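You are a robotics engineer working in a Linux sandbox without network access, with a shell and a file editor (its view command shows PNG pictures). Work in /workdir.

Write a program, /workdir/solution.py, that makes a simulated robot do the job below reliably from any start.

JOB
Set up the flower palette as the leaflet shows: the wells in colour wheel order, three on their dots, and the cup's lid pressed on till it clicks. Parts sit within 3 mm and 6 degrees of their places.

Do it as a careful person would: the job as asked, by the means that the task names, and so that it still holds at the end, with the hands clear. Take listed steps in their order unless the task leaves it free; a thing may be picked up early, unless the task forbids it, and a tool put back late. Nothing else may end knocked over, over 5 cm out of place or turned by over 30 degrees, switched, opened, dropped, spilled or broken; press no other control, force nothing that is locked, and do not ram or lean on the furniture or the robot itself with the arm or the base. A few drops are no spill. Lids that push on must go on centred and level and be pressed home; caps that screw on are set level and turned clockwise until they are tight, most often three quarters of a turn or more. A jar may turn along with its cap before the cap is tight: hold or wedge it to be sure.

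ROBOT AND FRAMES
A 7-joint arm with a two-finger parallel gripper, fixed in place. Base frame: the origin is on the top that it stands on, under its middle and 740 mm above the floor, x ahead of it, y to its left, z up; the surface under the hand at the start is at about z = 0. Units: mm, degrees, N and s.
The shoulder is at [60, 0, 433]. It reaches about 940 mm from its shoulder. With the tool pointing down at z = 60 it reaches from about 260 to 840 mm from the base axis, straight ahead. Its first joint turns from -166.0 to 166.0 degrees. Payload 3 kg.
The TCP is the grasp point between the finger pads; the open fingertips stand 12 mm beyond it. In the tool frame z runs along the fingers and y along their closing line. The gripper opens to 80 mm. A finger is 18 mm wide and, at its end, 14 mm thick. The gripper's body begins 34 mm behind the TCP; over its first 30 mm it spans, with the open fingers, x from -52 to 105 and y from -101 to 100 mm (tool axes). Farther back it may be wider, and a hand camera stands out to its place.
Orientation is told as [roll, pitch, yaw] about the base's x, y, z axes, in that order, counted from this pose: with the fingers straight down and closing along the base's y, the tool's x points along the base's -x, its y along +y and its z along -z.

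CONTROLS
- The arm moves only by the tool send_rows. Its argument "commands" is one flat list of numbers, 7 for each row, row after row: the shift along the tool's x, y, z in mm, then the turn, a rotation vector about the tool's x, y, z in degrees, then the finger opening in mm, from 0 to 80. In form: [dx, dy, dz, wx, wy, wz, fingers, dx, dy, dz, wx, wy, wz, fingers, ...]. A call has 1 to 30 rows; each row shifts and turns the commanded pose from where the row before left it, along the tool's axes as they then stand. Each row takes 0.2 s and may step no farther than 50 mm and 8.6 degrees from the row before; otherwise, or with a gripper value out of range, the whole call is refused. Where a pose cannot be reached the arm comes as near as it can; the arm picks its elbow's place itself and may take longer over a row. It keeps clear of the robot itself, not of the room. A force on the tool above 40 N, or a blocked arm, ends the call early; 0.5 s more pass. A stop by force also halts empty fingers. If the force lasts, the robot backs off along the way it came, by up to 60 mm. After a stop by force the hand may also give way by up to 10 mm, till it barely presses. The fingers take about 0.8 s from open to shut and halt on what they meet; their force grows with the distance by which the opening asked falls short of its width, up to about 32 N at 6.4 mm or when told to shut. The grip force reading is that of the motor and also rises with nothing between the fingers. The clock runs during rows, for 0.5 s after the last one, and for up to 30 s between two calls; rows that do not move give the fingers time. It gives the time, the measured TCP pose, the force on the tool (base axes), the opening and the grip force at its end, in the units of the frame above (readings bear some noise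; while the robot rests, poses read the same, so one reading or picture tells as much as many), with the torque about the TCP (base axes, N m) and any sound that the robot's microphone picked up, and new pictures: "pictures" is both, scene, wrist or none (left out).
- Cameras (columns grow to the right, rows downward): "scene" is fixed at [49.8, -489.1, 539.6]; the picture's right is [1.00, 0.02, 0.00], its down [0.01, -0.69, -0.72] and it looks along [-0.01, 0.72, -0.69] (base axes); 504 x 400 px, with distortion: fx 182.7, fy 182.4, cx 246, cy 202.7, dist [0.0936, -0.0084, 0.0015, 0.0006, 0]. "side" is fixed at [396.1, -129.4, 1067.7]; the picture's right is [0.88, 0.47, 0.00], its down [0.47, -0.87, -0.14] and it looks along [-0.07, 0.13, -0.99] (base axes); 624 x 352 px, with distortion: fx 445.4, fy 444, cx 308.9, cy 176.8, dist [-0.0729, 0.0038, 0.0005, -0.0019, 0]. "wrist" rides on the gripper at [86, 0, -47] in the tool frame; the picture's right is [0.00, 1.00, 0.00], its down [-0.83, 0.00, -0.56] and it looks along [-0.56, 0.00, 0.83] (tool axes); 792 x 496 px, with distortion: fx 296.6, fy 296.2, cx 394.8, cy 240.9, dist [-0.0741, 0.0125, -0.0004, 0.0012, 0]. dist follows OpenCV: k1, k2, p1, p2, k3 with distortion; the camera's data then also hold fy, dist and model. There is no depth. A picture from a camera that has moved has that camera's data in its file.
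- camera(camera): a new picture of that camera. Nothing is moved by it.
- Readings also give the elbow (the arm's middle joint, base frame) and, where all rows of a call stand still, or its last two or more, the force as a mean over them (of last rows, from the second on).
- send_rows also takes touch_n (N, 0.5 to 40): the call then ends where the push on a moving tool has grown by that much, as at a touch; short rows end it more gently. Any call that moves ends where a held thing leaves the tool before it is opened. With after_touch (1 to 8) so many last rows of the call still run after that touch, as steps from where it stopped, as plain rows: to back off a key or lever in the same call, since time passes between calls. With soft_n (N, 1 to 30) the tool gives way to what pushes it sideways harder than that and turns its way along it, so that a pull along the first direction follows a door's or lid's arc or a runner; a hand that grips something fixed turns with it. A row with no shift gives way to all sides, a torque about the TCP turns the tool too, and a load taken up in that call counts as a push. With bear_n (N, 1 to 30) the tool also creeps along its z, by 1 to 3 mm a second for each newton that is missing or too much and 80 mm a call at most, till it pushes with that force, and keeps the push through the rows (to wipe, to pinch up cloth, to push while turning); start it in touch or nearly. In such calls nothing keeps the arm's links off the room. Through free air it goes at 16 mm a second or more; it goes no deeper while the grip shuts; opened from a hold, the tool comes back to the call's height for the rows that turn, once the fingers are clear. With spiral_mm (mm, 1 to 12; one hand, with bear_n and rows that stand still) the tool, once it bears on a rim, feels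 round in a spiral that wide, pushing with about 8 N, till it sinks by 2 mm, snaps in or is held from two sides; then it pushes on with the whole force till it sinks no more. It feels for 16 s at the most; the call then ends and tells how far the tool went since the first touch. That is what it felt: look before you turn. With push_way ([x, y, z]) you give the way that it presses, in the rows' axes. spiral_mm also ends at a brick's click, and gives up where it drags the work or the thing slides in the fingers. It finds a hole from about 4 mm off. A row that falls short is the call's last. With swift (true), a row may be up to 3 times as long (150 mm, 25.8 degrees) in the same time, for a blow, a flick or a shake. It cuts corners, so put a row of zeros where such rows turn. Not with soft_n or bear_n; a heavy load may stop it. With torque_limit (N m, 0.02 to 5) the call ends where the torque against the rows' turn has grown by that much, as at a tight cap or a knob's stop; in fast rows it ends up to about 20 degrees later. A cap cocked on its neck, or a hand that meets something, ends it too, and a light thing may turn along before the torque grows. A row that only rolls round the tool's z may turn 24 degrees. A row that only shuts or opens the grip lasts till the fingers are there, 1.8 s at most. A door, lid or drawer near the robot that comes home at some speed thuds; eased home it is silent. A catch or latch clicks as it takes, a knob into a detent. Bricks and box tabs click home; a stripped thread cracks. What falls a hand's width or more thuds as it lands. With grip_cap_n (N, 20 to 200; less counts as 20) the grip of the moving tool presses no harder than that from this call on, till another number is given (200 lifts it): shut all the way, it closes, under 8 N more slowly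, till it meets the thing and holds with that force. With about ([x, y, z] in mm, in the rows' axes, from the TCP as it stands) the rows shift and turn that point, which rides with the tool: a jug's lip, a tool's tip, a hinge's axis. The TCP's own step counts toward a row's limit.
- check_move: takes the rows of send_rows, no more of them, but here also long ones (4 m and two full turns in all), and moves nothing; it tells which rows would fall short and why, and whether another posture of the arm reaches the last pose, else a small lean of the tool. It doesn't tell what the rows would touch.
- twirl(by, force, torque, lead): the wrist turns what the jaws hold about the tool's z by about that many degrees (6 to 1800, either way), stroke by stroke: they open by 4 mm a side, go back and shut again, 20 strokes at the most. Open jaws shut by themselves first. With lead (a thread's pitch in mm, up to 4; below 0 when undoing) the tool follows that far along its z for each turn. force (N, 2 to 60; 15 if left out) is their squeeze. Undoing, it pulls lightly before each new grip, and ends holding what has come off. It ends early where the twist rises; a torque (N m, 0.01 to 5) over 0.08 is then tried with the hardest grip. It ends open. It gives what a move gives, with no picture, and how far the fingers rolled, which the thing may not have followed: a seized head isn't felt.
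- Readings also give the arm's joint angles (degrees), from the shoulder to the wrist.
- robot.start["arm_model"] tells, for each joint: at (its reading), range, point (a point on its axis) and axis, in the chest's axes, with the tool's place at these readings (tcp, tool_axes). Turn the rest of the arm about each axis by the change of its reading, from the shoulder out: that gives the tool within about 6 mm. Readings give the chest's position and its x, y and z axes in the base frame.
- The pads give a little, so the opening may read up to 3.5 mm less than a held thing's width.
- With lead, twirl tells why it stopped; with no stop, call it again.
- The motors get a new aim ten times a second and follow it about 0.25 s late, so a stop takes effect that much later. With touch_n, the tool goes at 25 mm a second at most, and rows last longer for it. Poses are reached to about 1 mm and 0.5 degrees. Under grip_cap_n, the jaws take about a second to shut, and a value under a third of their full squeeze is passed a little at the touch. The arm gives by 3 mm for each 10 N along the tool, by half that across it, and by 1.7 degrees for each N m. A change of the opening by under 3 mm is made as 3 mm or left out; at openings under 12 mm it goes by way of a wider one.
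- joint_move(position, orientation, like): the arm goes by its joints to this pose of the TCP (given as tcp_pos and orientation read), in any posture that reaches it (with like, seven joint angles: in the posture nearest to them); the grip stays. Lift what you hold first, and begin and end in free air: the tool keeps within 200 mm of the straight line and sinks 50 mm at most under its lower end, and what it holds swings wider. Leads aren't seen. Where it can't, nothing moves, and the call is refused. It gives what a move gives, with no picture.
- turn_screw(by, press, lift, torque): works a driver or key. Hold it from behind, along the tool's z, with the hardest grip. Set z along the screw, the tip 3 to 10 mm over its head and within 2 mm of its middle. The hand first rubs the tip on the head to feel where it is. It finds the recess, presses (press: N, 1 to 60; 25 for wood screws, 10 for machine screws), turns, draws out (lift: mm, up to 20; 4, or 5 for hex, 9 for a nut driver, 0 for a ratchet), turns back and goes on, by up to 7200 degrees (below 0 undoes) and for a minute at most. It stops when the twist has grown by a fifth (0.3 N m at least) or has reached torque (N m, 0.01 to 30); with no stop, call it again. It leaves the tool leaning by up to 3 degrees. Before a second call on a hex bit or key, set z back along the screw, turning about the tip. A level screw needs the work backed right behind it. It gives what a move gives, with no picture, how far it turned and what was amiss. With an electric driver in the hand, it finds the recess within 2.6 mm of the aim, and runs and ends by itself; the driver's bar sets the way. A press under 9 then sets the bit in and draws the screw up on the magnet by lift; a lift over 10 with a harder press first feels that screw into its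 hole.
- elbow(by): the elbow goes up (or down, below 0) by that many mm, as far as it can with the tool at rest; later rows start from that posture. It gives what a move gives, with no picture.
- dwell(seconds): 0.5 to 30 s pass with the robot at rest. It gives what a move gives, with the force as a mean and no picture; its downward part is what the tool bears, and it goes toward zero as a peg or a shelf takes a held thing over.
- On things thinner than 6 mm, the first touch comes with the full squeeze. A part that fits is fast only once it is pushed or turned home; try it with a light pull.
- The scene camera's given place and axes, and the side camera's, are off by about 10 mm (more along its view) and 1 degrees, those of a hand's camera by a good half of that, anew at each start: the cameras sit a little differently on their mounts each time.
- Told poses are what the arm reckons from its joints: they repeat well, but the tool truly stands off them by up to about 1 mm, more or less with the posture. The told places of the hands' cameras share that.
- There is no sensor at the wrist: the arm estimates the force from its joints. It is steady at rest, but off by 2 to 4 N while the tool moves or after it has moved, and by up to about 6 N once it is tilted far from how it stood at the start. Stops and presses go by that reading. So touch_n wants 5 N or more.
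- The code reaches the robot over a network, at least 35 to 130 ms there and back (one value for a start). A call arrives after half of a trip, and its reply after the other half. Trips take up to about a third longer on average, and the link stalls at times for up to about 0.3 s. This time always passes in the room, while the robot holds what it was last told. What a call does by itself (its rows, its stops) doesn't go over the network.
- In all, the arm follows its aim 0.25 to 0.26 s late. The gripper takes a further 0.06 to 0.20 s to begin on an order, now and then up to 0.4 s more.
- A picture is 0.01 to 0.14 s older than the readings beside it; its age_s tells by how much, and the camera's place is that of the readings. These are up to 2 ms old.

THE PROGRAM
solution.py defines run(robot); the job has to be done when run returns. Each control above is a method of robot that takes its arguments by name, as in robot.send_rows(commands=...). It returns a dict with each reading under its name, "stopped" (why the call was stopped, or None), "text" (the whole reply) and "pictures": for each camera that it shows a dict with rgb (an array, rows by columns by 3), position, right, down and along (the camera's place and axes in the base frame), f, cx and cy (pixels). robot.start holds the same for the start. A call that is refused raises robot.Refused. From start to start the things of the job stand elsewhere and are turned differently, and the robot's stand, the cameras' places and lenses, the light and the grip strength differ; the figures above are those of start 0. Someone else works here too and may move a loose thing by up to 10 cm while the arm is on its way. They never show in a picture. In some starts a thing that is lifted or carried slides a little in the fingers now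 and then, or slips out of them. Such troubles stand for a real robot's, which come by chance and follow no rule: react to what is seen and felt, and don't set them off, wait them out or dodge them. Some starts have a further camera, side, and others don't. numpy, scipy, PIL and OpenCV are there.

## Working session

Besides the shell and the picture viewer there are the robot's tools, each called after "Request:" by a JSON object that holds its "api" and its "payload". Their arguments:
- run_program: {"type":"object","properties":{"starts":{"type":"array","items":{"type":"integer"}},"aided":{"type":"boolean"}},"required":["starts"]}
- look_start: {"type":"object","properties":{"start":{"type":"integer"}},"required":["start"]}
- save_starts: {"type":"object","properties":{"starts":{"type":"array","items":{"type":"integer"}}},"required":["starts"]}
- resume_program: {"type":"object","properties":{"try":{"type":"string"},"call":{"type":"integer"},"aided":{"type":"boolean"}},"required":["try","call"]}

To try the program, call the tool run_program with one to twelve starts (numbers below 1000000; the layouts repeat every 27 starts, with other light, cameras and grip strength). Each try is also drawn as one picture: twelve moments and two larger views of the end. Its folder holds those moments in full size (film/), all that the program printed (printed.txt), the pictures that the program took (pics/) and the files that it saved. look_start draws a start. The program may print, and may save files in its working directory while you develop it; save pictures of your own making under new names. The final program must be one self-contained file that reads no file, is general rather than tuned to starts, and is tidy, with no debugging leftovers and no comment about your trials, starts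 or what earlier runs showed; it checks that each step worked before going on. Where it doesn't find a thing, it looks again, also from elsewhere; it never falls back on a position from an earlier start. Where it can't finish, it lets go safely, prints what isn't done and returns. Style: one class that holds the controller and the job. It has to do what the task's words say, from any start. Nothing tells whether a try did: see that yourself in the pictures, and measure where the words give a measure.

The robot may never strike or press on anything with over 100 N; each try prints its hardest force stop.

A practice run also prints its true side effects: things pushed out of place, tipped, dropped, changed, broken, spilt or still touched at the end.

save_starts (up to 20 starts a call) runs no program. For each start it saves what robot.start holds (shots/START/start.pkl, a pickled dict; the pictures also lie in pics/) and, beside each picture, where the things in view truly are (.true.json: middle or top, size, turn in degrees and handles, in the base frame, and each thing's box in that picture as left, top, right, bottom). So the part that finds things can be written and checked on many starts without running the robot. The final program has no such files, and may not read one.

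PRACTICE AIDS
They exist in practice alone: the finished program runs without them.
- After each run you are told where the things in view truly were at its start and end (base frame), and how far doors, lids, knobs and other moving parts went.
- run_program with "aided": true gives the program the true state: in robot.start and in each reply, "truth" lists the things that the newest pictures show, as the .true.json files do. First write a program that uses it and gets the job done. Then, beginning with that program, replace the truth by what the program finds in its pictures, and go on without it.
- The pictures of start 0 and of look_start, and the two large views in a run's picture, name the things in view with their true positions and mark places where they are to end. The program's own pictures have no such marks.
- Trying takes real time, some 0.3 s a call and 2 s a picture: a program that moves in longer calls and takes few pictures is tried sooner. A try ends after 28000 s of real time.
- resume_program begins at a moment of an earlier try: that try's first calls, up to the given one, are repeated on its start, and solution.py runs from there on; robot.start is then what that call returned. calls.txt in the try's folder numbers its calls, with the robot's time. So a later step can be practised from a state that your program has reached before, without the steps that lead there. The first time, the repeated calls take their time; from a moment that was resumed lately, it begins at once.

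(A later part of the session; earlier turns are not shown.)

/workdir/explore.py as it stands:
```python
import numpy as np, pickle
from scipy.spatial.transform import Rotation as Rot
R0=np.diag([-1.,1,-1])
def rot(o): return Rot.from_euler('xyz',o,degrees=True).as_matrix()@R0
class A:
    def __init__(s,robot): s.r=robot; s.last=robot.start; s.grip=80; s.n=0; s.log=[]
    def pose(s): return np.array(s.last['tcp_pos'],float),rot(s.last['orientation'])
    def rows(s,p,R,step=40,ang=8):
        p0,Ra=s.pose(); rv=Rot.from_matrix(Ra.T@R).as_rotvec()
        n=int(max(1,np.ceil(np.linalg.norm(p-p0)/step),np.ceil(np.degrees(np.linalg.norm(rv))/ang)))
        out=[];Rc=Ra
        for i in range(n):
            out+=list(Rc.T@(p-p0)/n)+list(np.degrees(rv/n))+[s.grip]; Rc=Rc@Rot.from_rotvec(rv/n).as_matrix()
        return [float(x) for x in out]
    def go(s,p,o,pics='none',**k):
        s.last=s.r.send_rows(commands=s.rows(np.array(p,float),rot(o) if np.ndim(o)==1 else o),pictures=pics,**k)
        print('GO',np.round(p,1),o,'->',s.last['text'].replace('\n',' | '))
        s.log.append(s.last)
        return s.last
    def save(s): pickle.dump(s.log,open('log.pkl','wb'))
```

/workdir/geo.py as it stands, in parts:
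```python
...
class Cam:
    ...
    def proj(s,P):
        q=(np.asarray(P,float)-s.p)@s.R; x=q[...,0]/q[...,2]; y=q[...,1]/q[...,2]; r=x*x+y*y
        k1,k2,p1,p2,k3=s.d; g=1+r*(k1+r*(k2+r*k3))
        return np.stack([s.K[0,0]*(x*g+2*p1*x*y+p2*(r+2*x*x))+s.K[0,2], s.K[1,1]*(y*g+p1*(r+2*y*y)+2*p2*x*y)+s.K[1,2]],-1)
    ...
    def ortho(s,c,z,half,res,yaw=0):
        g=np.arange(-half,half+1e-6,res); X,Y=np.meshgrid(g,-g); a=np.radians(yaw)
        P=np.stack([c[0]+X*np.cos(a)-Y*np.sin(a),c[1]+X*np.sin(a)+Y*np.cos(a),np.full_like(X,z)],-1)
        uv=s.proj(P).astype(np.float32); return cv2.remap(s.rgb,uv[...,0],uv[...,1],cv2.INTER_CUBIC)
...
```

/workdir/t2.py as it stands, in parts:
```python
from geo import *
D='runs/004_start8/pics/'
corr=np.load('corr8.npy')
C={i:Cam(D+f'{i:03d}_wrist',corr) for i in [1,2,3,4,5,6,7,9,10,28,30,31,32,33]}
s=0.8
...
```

View /workdir/pics/a.png

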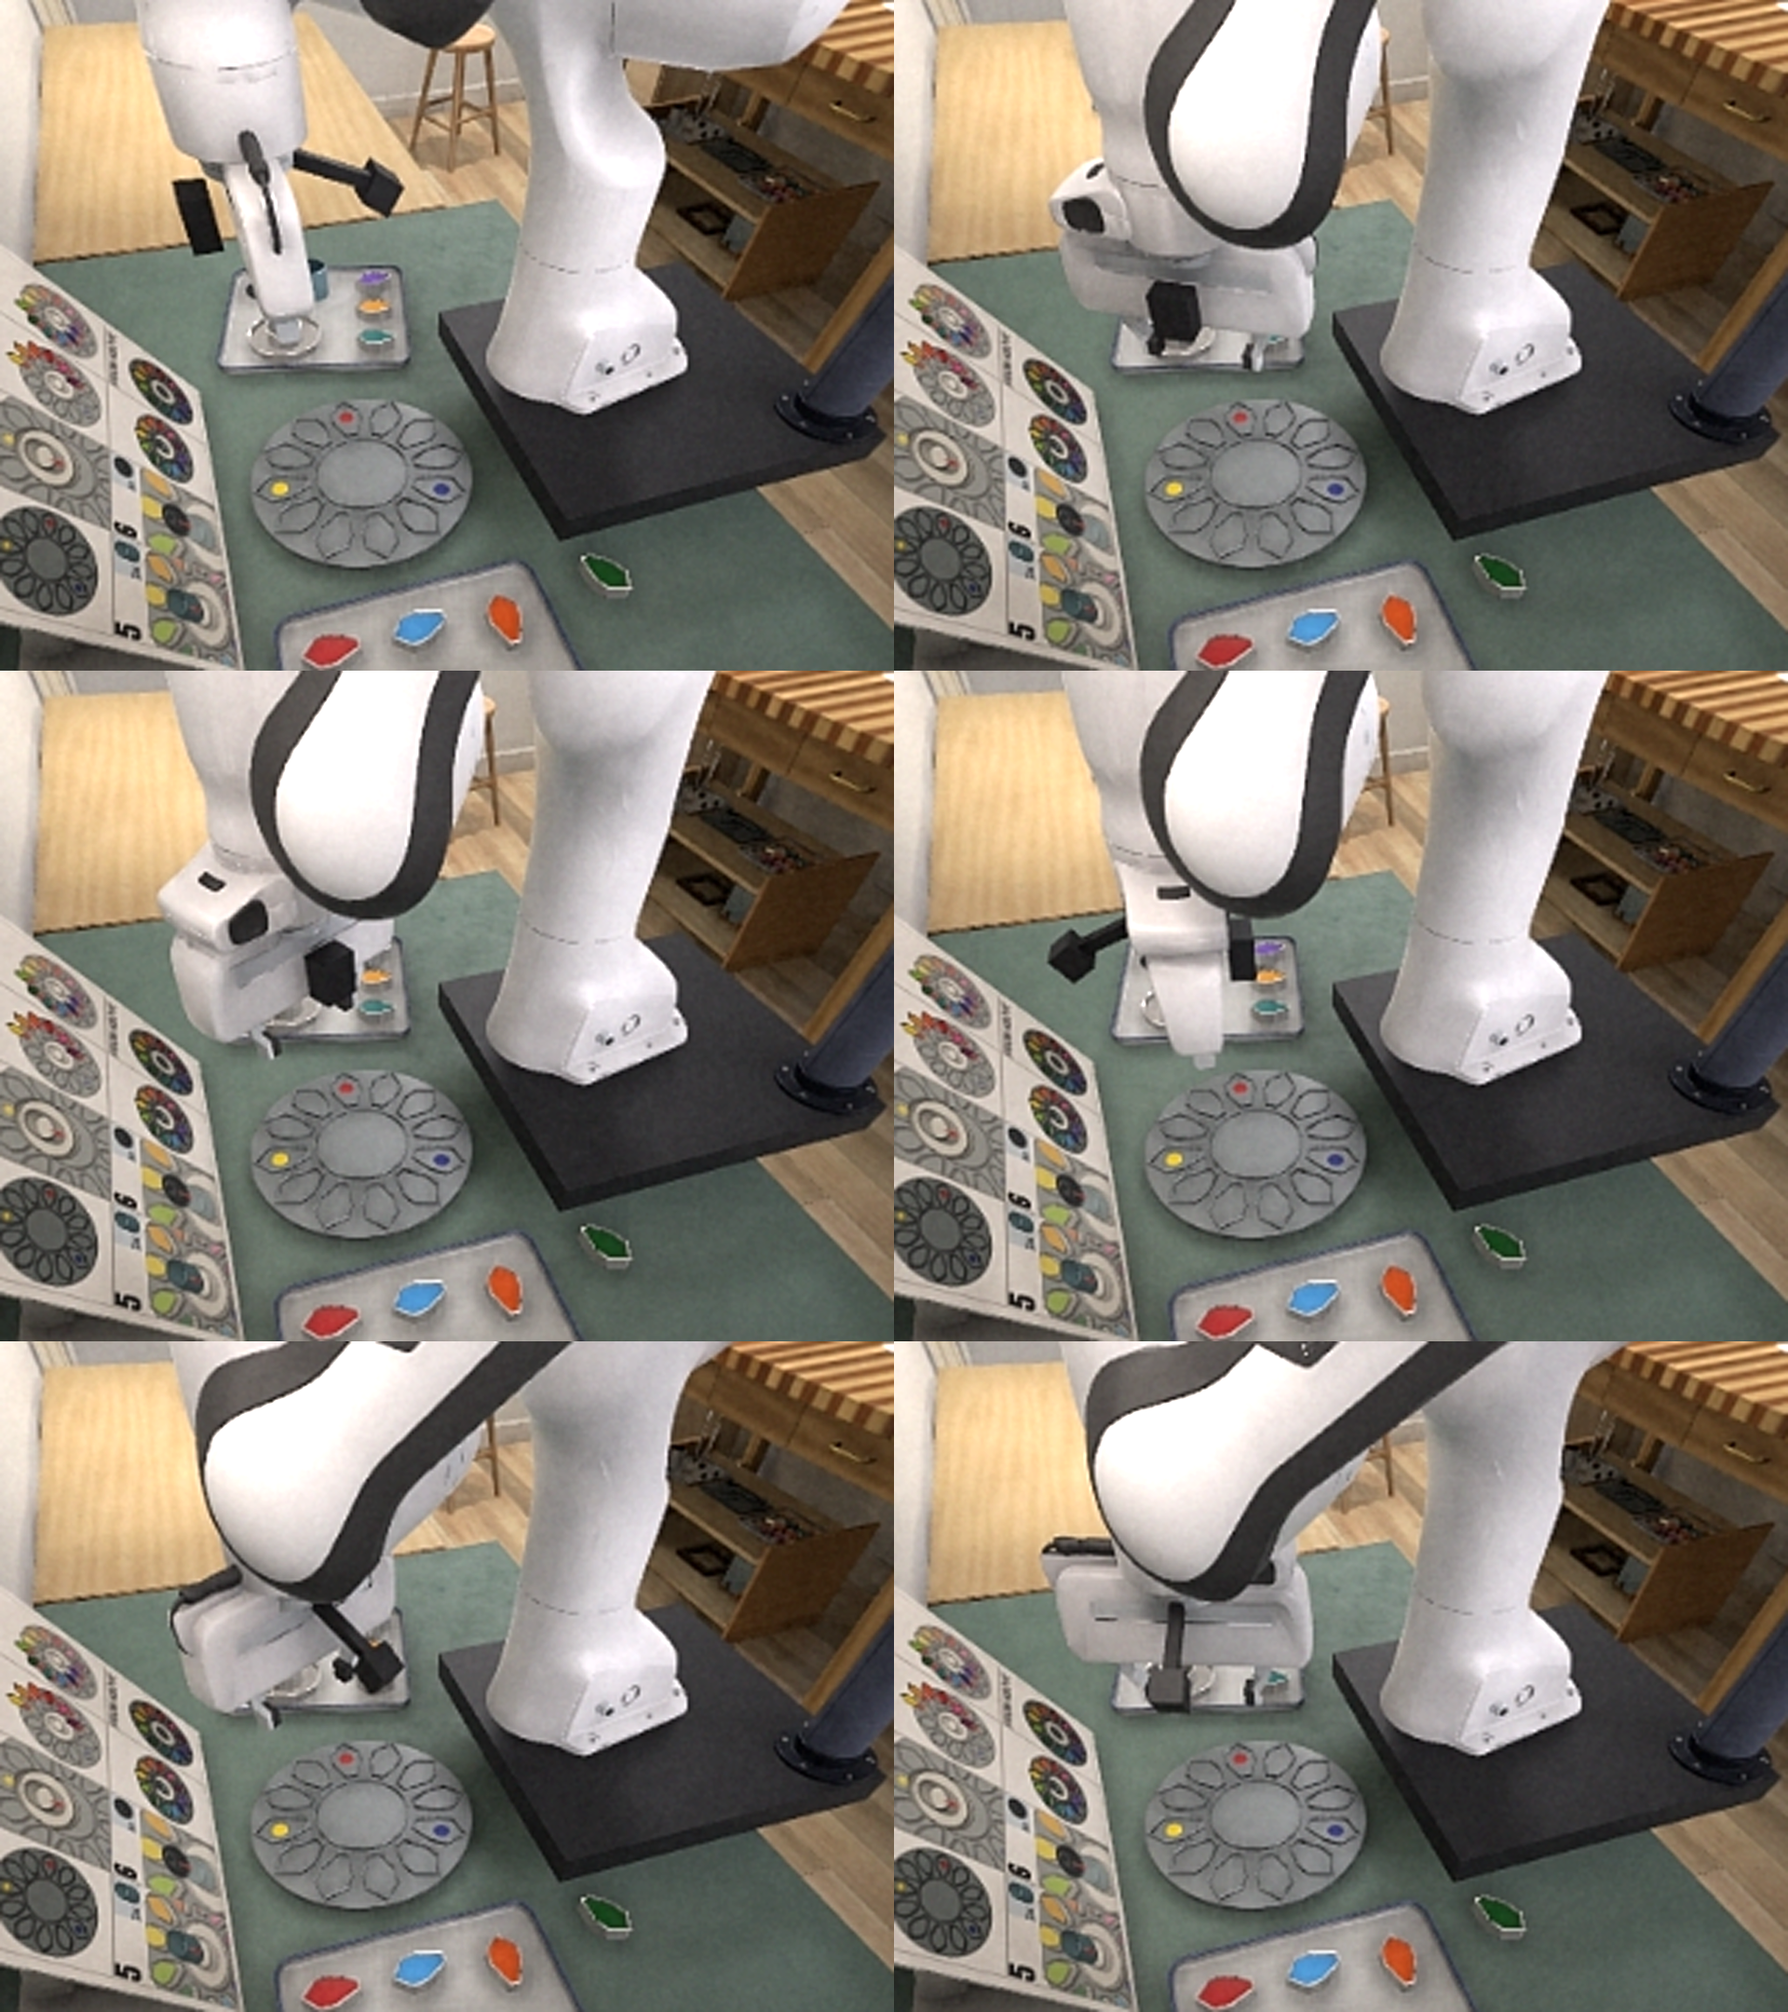

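View /workdir/pics/m1.png

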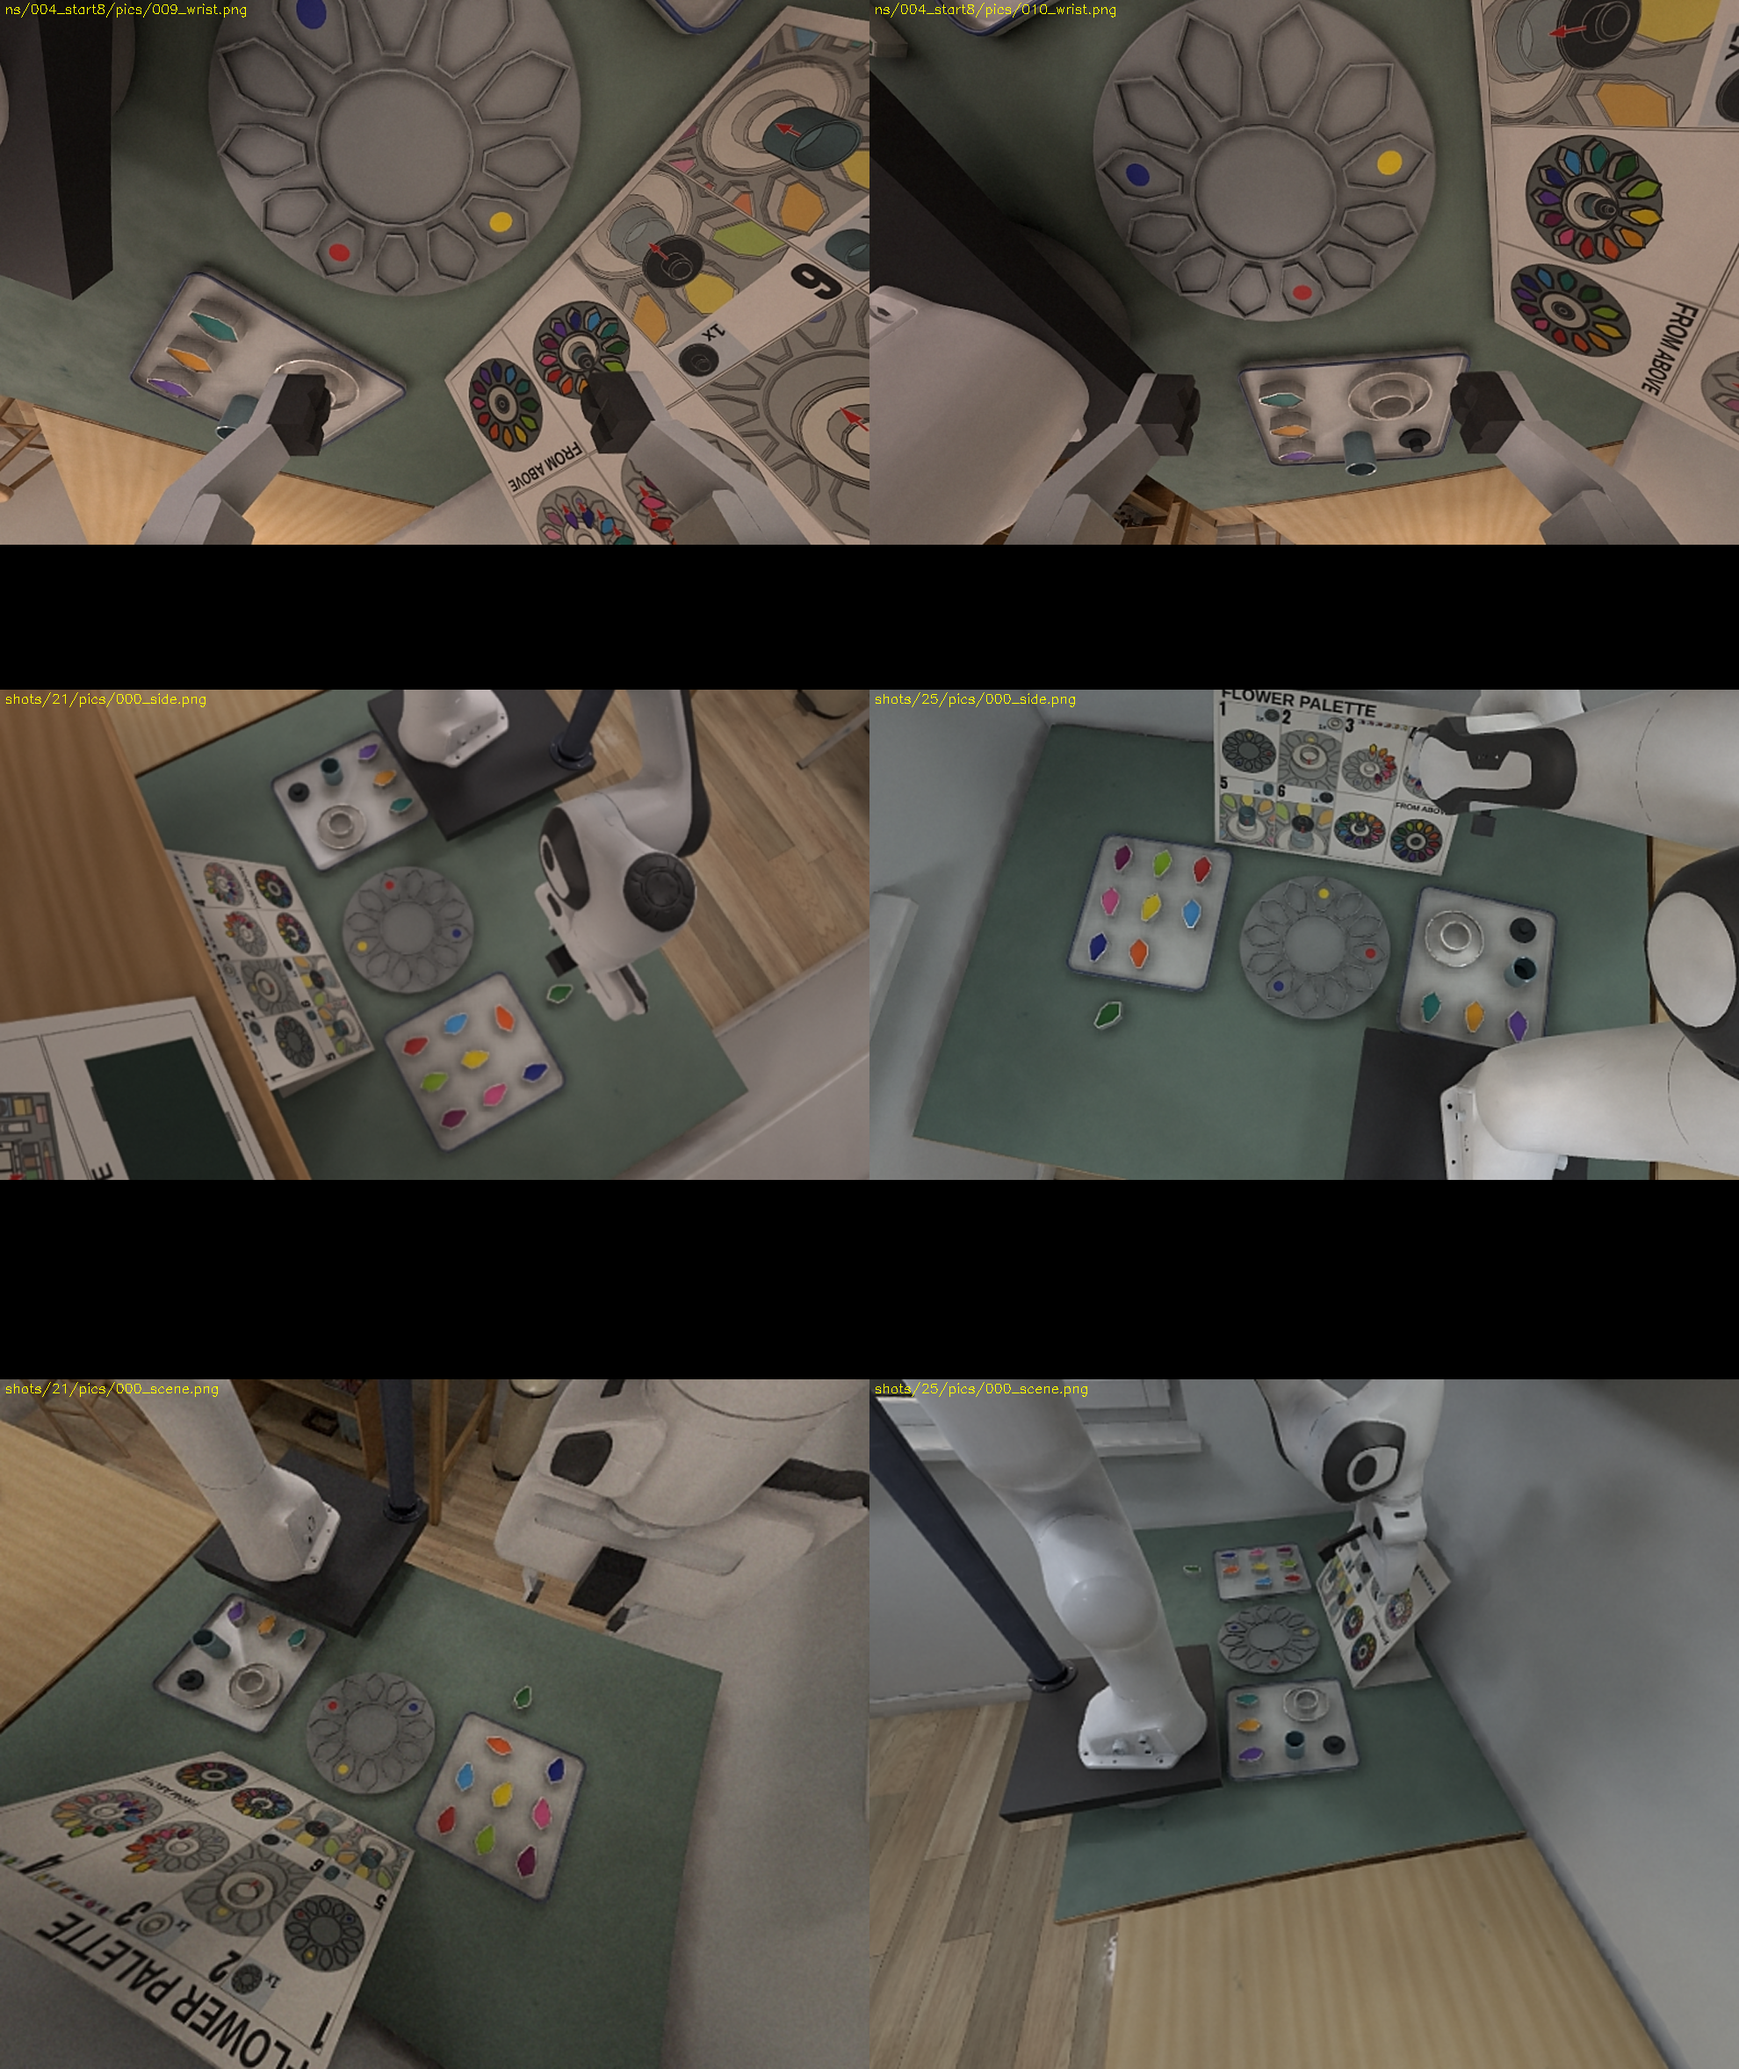

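```bash
cd /workdir; cat shots/35/pics/000_scene.json; echo; cat shots/32/pics/000_scene.json; echo; cat shots/23/pics/000_scene.json; echo
cat explore.py > solution.py; cat >> solution.py <<'E'
def run(robot):
    a=A(robot)
    c=robot.start['pictures']['scene']
    al,dn,rt=[np.array(c[k]) for k in ('along','down','right')]
    mid=np.array(c['position'])+al*270
    for k,ang in enumerate([0,90,180,270]):
        R=np.array([rt,np.cross(dn,rt),dn]).T@Rot.from_euler('z',ang,degrees=True).as_matrix()
        u,_,v=np.linalg.svd(R);R=u@v
        o=Rot.from_matrix(R@R0.T).as_euler('xyz',degrees=True)
        try:
            a.last=robot.joint_move(position=list(map(float,mid+dn*60)),orientation=list(map(float,o)))
            print(a.last['text'])
            a.go(mid+dn*60,R,'both')
            if k%2==1:
                a.grip=32; a.go(mid+dn*60,R,'none'); a.go(mid+dn*60,R,'both'); a.grip=80;a.go(mid+dn*60,R,'none')
        except robot.Refused as e: print('refused',e)
    a.save()
E
```

```text
{"position": [217.8, -640.4, 698.7], "right": [0.9754, 0.2206, 0.0], "down": [0.1671, -0.7386, -0.6532], "along": [-0.1441, 0.6371, -0.7572], "f": 253.1, "cx": 246.0, "cy": 202.7, "fy": 252.7, "dist": [0.0936, -0.0084, 0.0015, 0.0006, 0], "model": "radial", "age_s": 0.109}
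{"position": [57.3, -492.9, 538.8], "right": [0.6981, -0.716, 0.0], "down": [-0.5316, -0.5184, -0.6698], "along": [0.4796, 0.4676, -0.7425], "f": 252.6, "cx": 246.0, "cy": 202.7, "fy": 252.2, "dist": [0.0936, -0.0084, 0.0015, 0.0006, 0], "model": "radial", "age_s": 0.07}
{"position": [217.8, -638.3, 540.7], "right": [0.9821, 0.1882, 0.0], "down": [0.1164, -0.6073, -0.7859], "along": [-0.1479, 0.7718, -0.6184], "f": 246.3, "cx": 246.0, "cy": 202.7, "fy": 245.9, "dist": [0.0936, -0.0084, 0.0015, 0.0006, 0], "model": "radial", "age_s": 0.059}
```

Request:
{"api": "run_program", "payload": {"starts": [35]}}

```text
start 35: the program ran to its end; ended at 24 s after 14 calls; force stops 0; side effects: none; picture: runs/005_start35/film.png
truly, at the start (base frame, mm): palette base middle [295.0, 25.0, 10.0], turned -93.0 degrees; yellow well middle [300.0, 312.0, 14.0], turned -104.0 degrees; amber well middle [191.0, -286.0, 14.0], turned -104.0 degrees; orange well middle [214.0, 254.0, 14.0], turned 175.0 degrees; red well middle [383.0, 235.0, 14.0], turned -93.0 degrees; rose well middle [302.0, 386.0, 14.0], turned -81.0 degrees; plum well middle [388.0, 383.0, 14.0], turned -94.0 degrees; violet well middle [173.0, -357.0, 14.0], turned -94.0 degrees; ultramarine well middle [216.0, 389.0, 14.0], turned -95.0 degrees; sky blue well middle [297.0, 238.0, 14.0], turned -83.0 degrees; teal well middle [210.0, -214.0, 14.0], turned -108.0 degrees; lime well middle [386.0, 309.0, 14.0], turned -97.0 degrees; round mixing dish middle [331.0, -268.0, 17.0], turned 76.0 degrees; dipper cup middle [263.0, -372.0, 27.0], turned 76.0 degrees; dipper lid middle [344.0, -393.0, 17.0], turned 76.0 degrees; petal well tray middle [300.0, 312.0, 7.0], turned -92.0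 degrees
truly, at the end (base frame, mm): palette base middle [295.0, 25.0, 10.0], turned -93.0 degrees; yellow well middle [300.0, 312.0, 14.0], turned -104.0 degrees; amber well middle [191.0, -286.0, 14.0], turned -104.0 degrees; orange well middle [214.0, 254.0, 14.0], turned 175.0 degrees; red well middle [383.0, 235.0, 14.0], turned -93.0 degrees; rose well middle [302.0, 386.0, 14.0], turned -81.0 degrees; plum well middle [388.0, 383.0, 14.0], turned -94.0 degrees; violet well middle [173.0, -357.0, 14.0], turned -94.0 degrees; ultramarine well middle [216.0, 389.0, 14.0], turned -95.0 degrees; sky blue well middle [297.0, 238.0, 14.0], turned -83.0 degrees; teal well middle [210.0, -214.0, 14.0], turned -108.0 degrees; lime well middle [386.0, 309.0, 14.0], turned -97.0 degrees; round mixing dish middle [331.0, -268.0, 17.0], turned 76.0 degrees; dipper cup middle [263.0, -372.0, 27.0], turned 76.0 degrees; dipper lid middle [344.0, -393.0, 17.0], turned 76.0 degrees
0.0, 1.0]]
GO [ 188.9 -512.7  455.1] [[-1.44082079e-01  9.75361572e-01  1.67063337e-01]
 [ 6.37070081e-01  2.20612338e-01 -7.38560700e-01]
 [-7.57219959e-01  1.76926385e-05 -6.53159960e-01]] -> t: 20.5 | tcp_pos: [188.6, -513.1, 455.7] | orientation: [0.0, -48.8, -77.6] | wrist_force: [2.0, -0.3, -0.8] | wrist_torque: [0.07, 0.04, -0.17] | grip_width: 79.9 | grasp_force: 0.0 | joint angles: [-82.2, -14.6, 10.6, 152.7, 19.8, -7.3, -13.9] | elbow: [75.0, 3.0, 759.0] | joints allow a turn about the tool's z of: [180.0, -270.0] | chest position: [-0.1, -0.0, 432.9] | chest axes: [[1.0, 0.0, 0.0], [0.0, 1.0, 0.0], [0.0, 0.0, 1.0]]
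GO [ 188.9 -512.7  455.1] [[-1.44082079e-01  9.75361572e-01  1.67063337e-01]
 [ 6.37070081e-01  2.20612338e-01 -7.38560700e-01]
 [-7.57219959e-01  1.76926385e-05 -6.53159960e-01]] -> t: 21.8 | tcp_pos: [189.0, -512.3, 454.6] | orientation: [0.0, -49.2, -77.2] | wrist_force: [-0.4, -0.3, -0.9] | wrist_torque: [0.07, -0.08, 0.04] | grip_width: 32.5 | grasp_force: 0.0 | joint angles: [-80.1, -14.4, 8.7, 153.0, 20.0, -8.2, -14.5] | elbow: [72.0, 2.0, 759.0] | joints allow a turn about the tool's z of: [180.0, -280.0] | chest position: [-0.1, -0.0, 432.9] | chest axes: [[1.0, 0.0, 0.0], [0.0, 1.0, 0.0], [0.0, 0.0, 1.0]]
GO [ 188.9 -512.7  455.1] [[-1.44082079e-01  9.75361572e-01  1.67063337e-01]
 [ 6.37070081e-01  2.20612338e-01 -7.38560700e-01]
 [-7.57219959e-01  1.76926385e-05 -6.53159960e-01]] -> t: 22.6 | tcp_pos: [188.9, -512.1, 455.5] | orientation: [0.0, -49.2, -77.2] | wrist_force: [-0.3, -1.0, -0.5] | wrist_torque: [0.12, -0.03, 0.0] | grip_width: 32.5 | grasp_force: 0.0 | joint angles: [-80.2, -14.5, 8.9, 152.9, 20.0, -8.0, -14.5] | elbow: [72.0, 2.0, 759.0] | joints allow a turn about the tool's z of: [180.0, -280.0] | chest position: [-0.1, -0.0, 432.9] | chest axes: [[1.0, 0.0, 0.0], [0.0, 1.0, 0.0], [0.0, 0.0, 1.0]]
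GO [ 188.9 -512.7  455.1] [[-1.44082079e-01  9.75361572e-01  1.67063337e-01]
 [ 6.37070081e-01  2.20612338e-01 -7.38560700e-01]
 [-7.57219959e-01  1.76926385e-05 -6.53159960e-01]] -> t: 23.9 | tcp_pos: [189.2, -513.3, 455.1] | orientation: [0.0, -49.7, -77.2] | wrist_force: [0.8, -0.4, -0.9] | wrist_torque: [0.08, 0.1, -0.08] | grip_width: 79.8 | grasp_force: 0.0 | joint angles: [-79.3, -14.1, 8.0, 153.0, 20.0, -9.0, -14.6] | elbow: [72.0, 0.1, 759.0] | joints allow a turn about the tool's z of: [180.0, -280.0] | chest position: [-0.1, -0.0, 432.9] | chest axes: [[1.0, 0.0, 0.0], [0.0, 1.0, 0.0], [0.0, 0.0, 1.0]]
```

```bash
cd /workdir; ls runs/005_start35/pics/*scene.png; cat > t3.py <<'E'
from geo import *
from explore import rot
L=[l for l in pickle.load(open('runs/005_start35/log.pkl','rb')) if l['pictures']]
out=[]
for l in L:
    c=Cam(l['pictures']['scene']); p=np.array(l['tcp_pos']);R=rot(l['orientation'])
    # rectify onto tool plane facing the camera
    ax=0 if abs(R[:,0]@c.R[:,0])>.7 else 1
    u=np.arange(-130,130,.4); z=np.arange(-250,30,.4); U,Z=np.meshgrid(u,z)
    P=p+U[...,None]*R[:,ax]+Z[...,None]*R[:,2]
    uv=c.proj(P).astype(np.float32); im=cv2.convertScaleAbs(cv2.remap(c.rgb,uv[...,0],uv[...,1],cv2.INTER_CUBIC),alpha=1.5)
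    for k in range(-120,130,20):
        x=int((k+130)/.4); im[::4,x]=(255,0,0); cv2.putText(im,str(k),(x,12),0,.4,(255,255,0))
    for k in range(-240,30,20):
        y=int((k+250)/.4); im[y,::4]=(255,0,0); cv2.putText(im,str(k),(0,y),0,.4,(255,255,0))
    out.append(im); print(ax,(c.p-p)@R)
save('a',np.vstack([np.hstack(out[:3]),np.hstack(out[3:6])]))
E
python3 t3.py
```

```text
runs/005_start35/pics/000_scene.png
runs/005_start35/pics/002_scene.png
runs/005_start35/pics/005_scene.png
runs/005_start35/pics/007_scene.png
runs/005_start35/pics/010_scene.png
runs/005_start35/pics/012_scene.png
runs/005_start35/pics/014_scene.png
0 [  1.01788984 269.78476892 -60.76357755]
1 [269.81076309   0.58578063 -61.12167359]
1 [269.30191128   0.55191625 -61.85803078]
0 [   0.74040514 -269.51276957  -59.80718051]
1 [-268.8620962     1.18302338  -61.79566069]
1 [-2.70035425e+02 -2.42855905e-01 -5.93561299e+01]
```

View /workdir/pics/a.png

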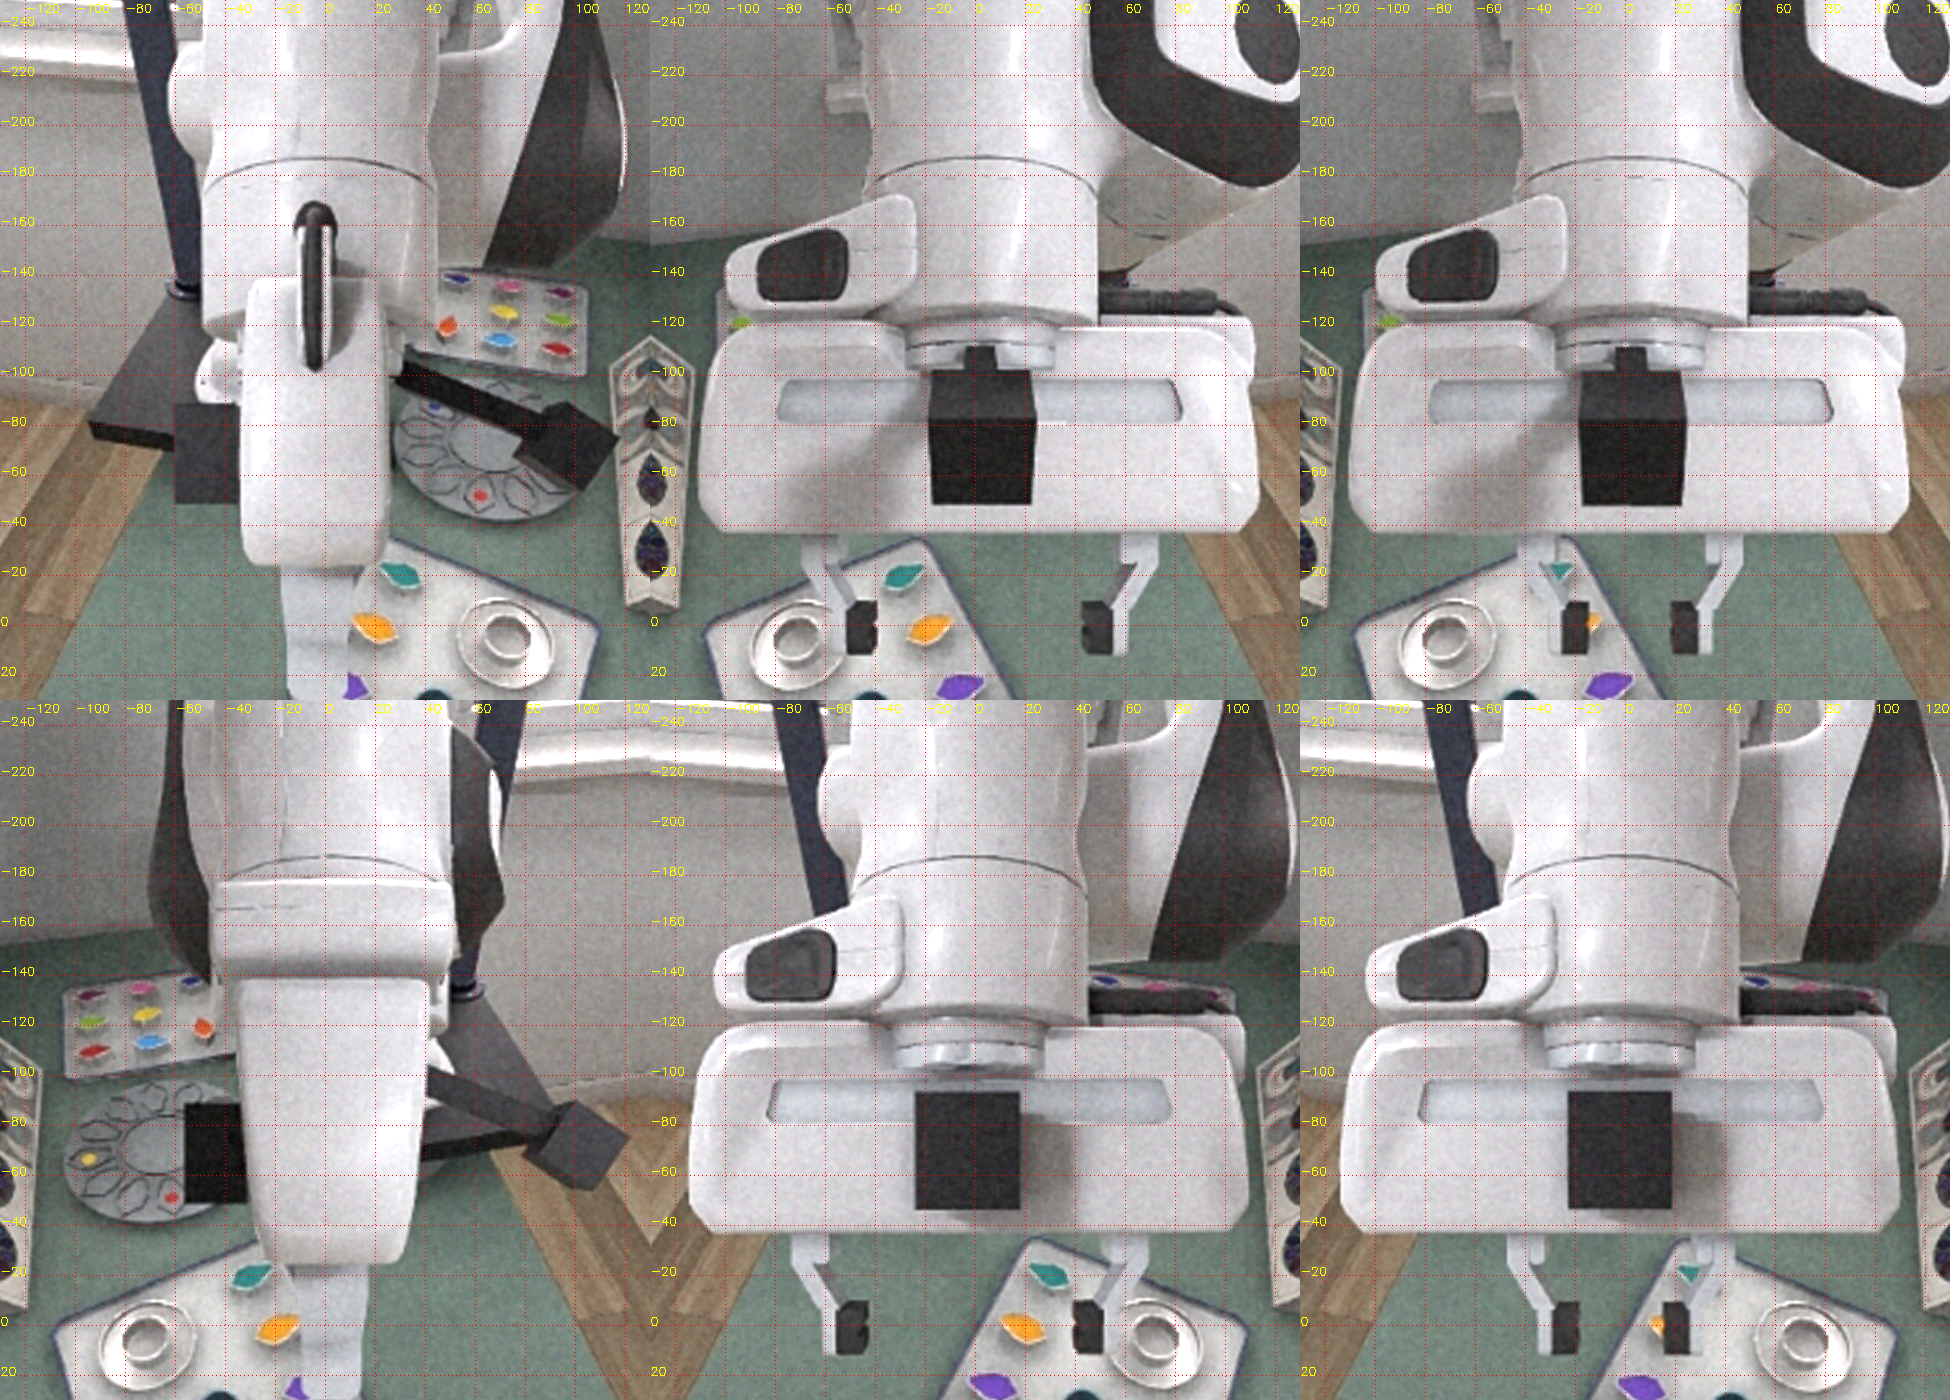

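```bash
cd /workdir; cat > t4.py <<'E'
from geo import *
D='runs/004_start8/pics/'
corr=np.load('corr8.npy')
C={i:Cam(D+f'{i:03d}_wrist',corr) for i in [1,2,3,4,5,6,7,9,10,28,30,31,32,33]}
def grid(im,half,res,st=10):
    im=cv2.convertScaleAbs(im,alpha=1.5)
    for k in range(-int(half//st*st),int(half)+1,st):
        x=min(int(round((k+half)/res)),im.shape[0]-1); im[::6,x]=(255,0,0); im[x,::6]=(255,0,0); cv2.putText(im,str(k),(x,12),0,.4,(255,255,0)); cv2.putText(im,str(-k),(0,x),0,.4,(255,255,0))
    return im
r1=[grid(C[i].ortho(c,24,35,.11,y),35,.11) for i,c,y in [(31,(173,-357),-94),(33,(173,-357),-94),(33,(191,-286),-104)]]
r2=[grid(C[i].ortho(c,z,70,.22,-93),70,.22) for i,c,z in [(30,(331,-268),30),(28,(331,-268),16),(32,(331,-268),16)]]
r3=[grid(C[i].ortho(c,z,35,.11,-93),35,.11) for i,c,z in [(32,(263,-372),50),(32,(344,-393),13),(28,(344,-393),13)]]
save('a',np.vstack([np.hstack(r) for r in (r1,r2,r3)]))
E
python3 t4.py
```

```text
(no output)
```

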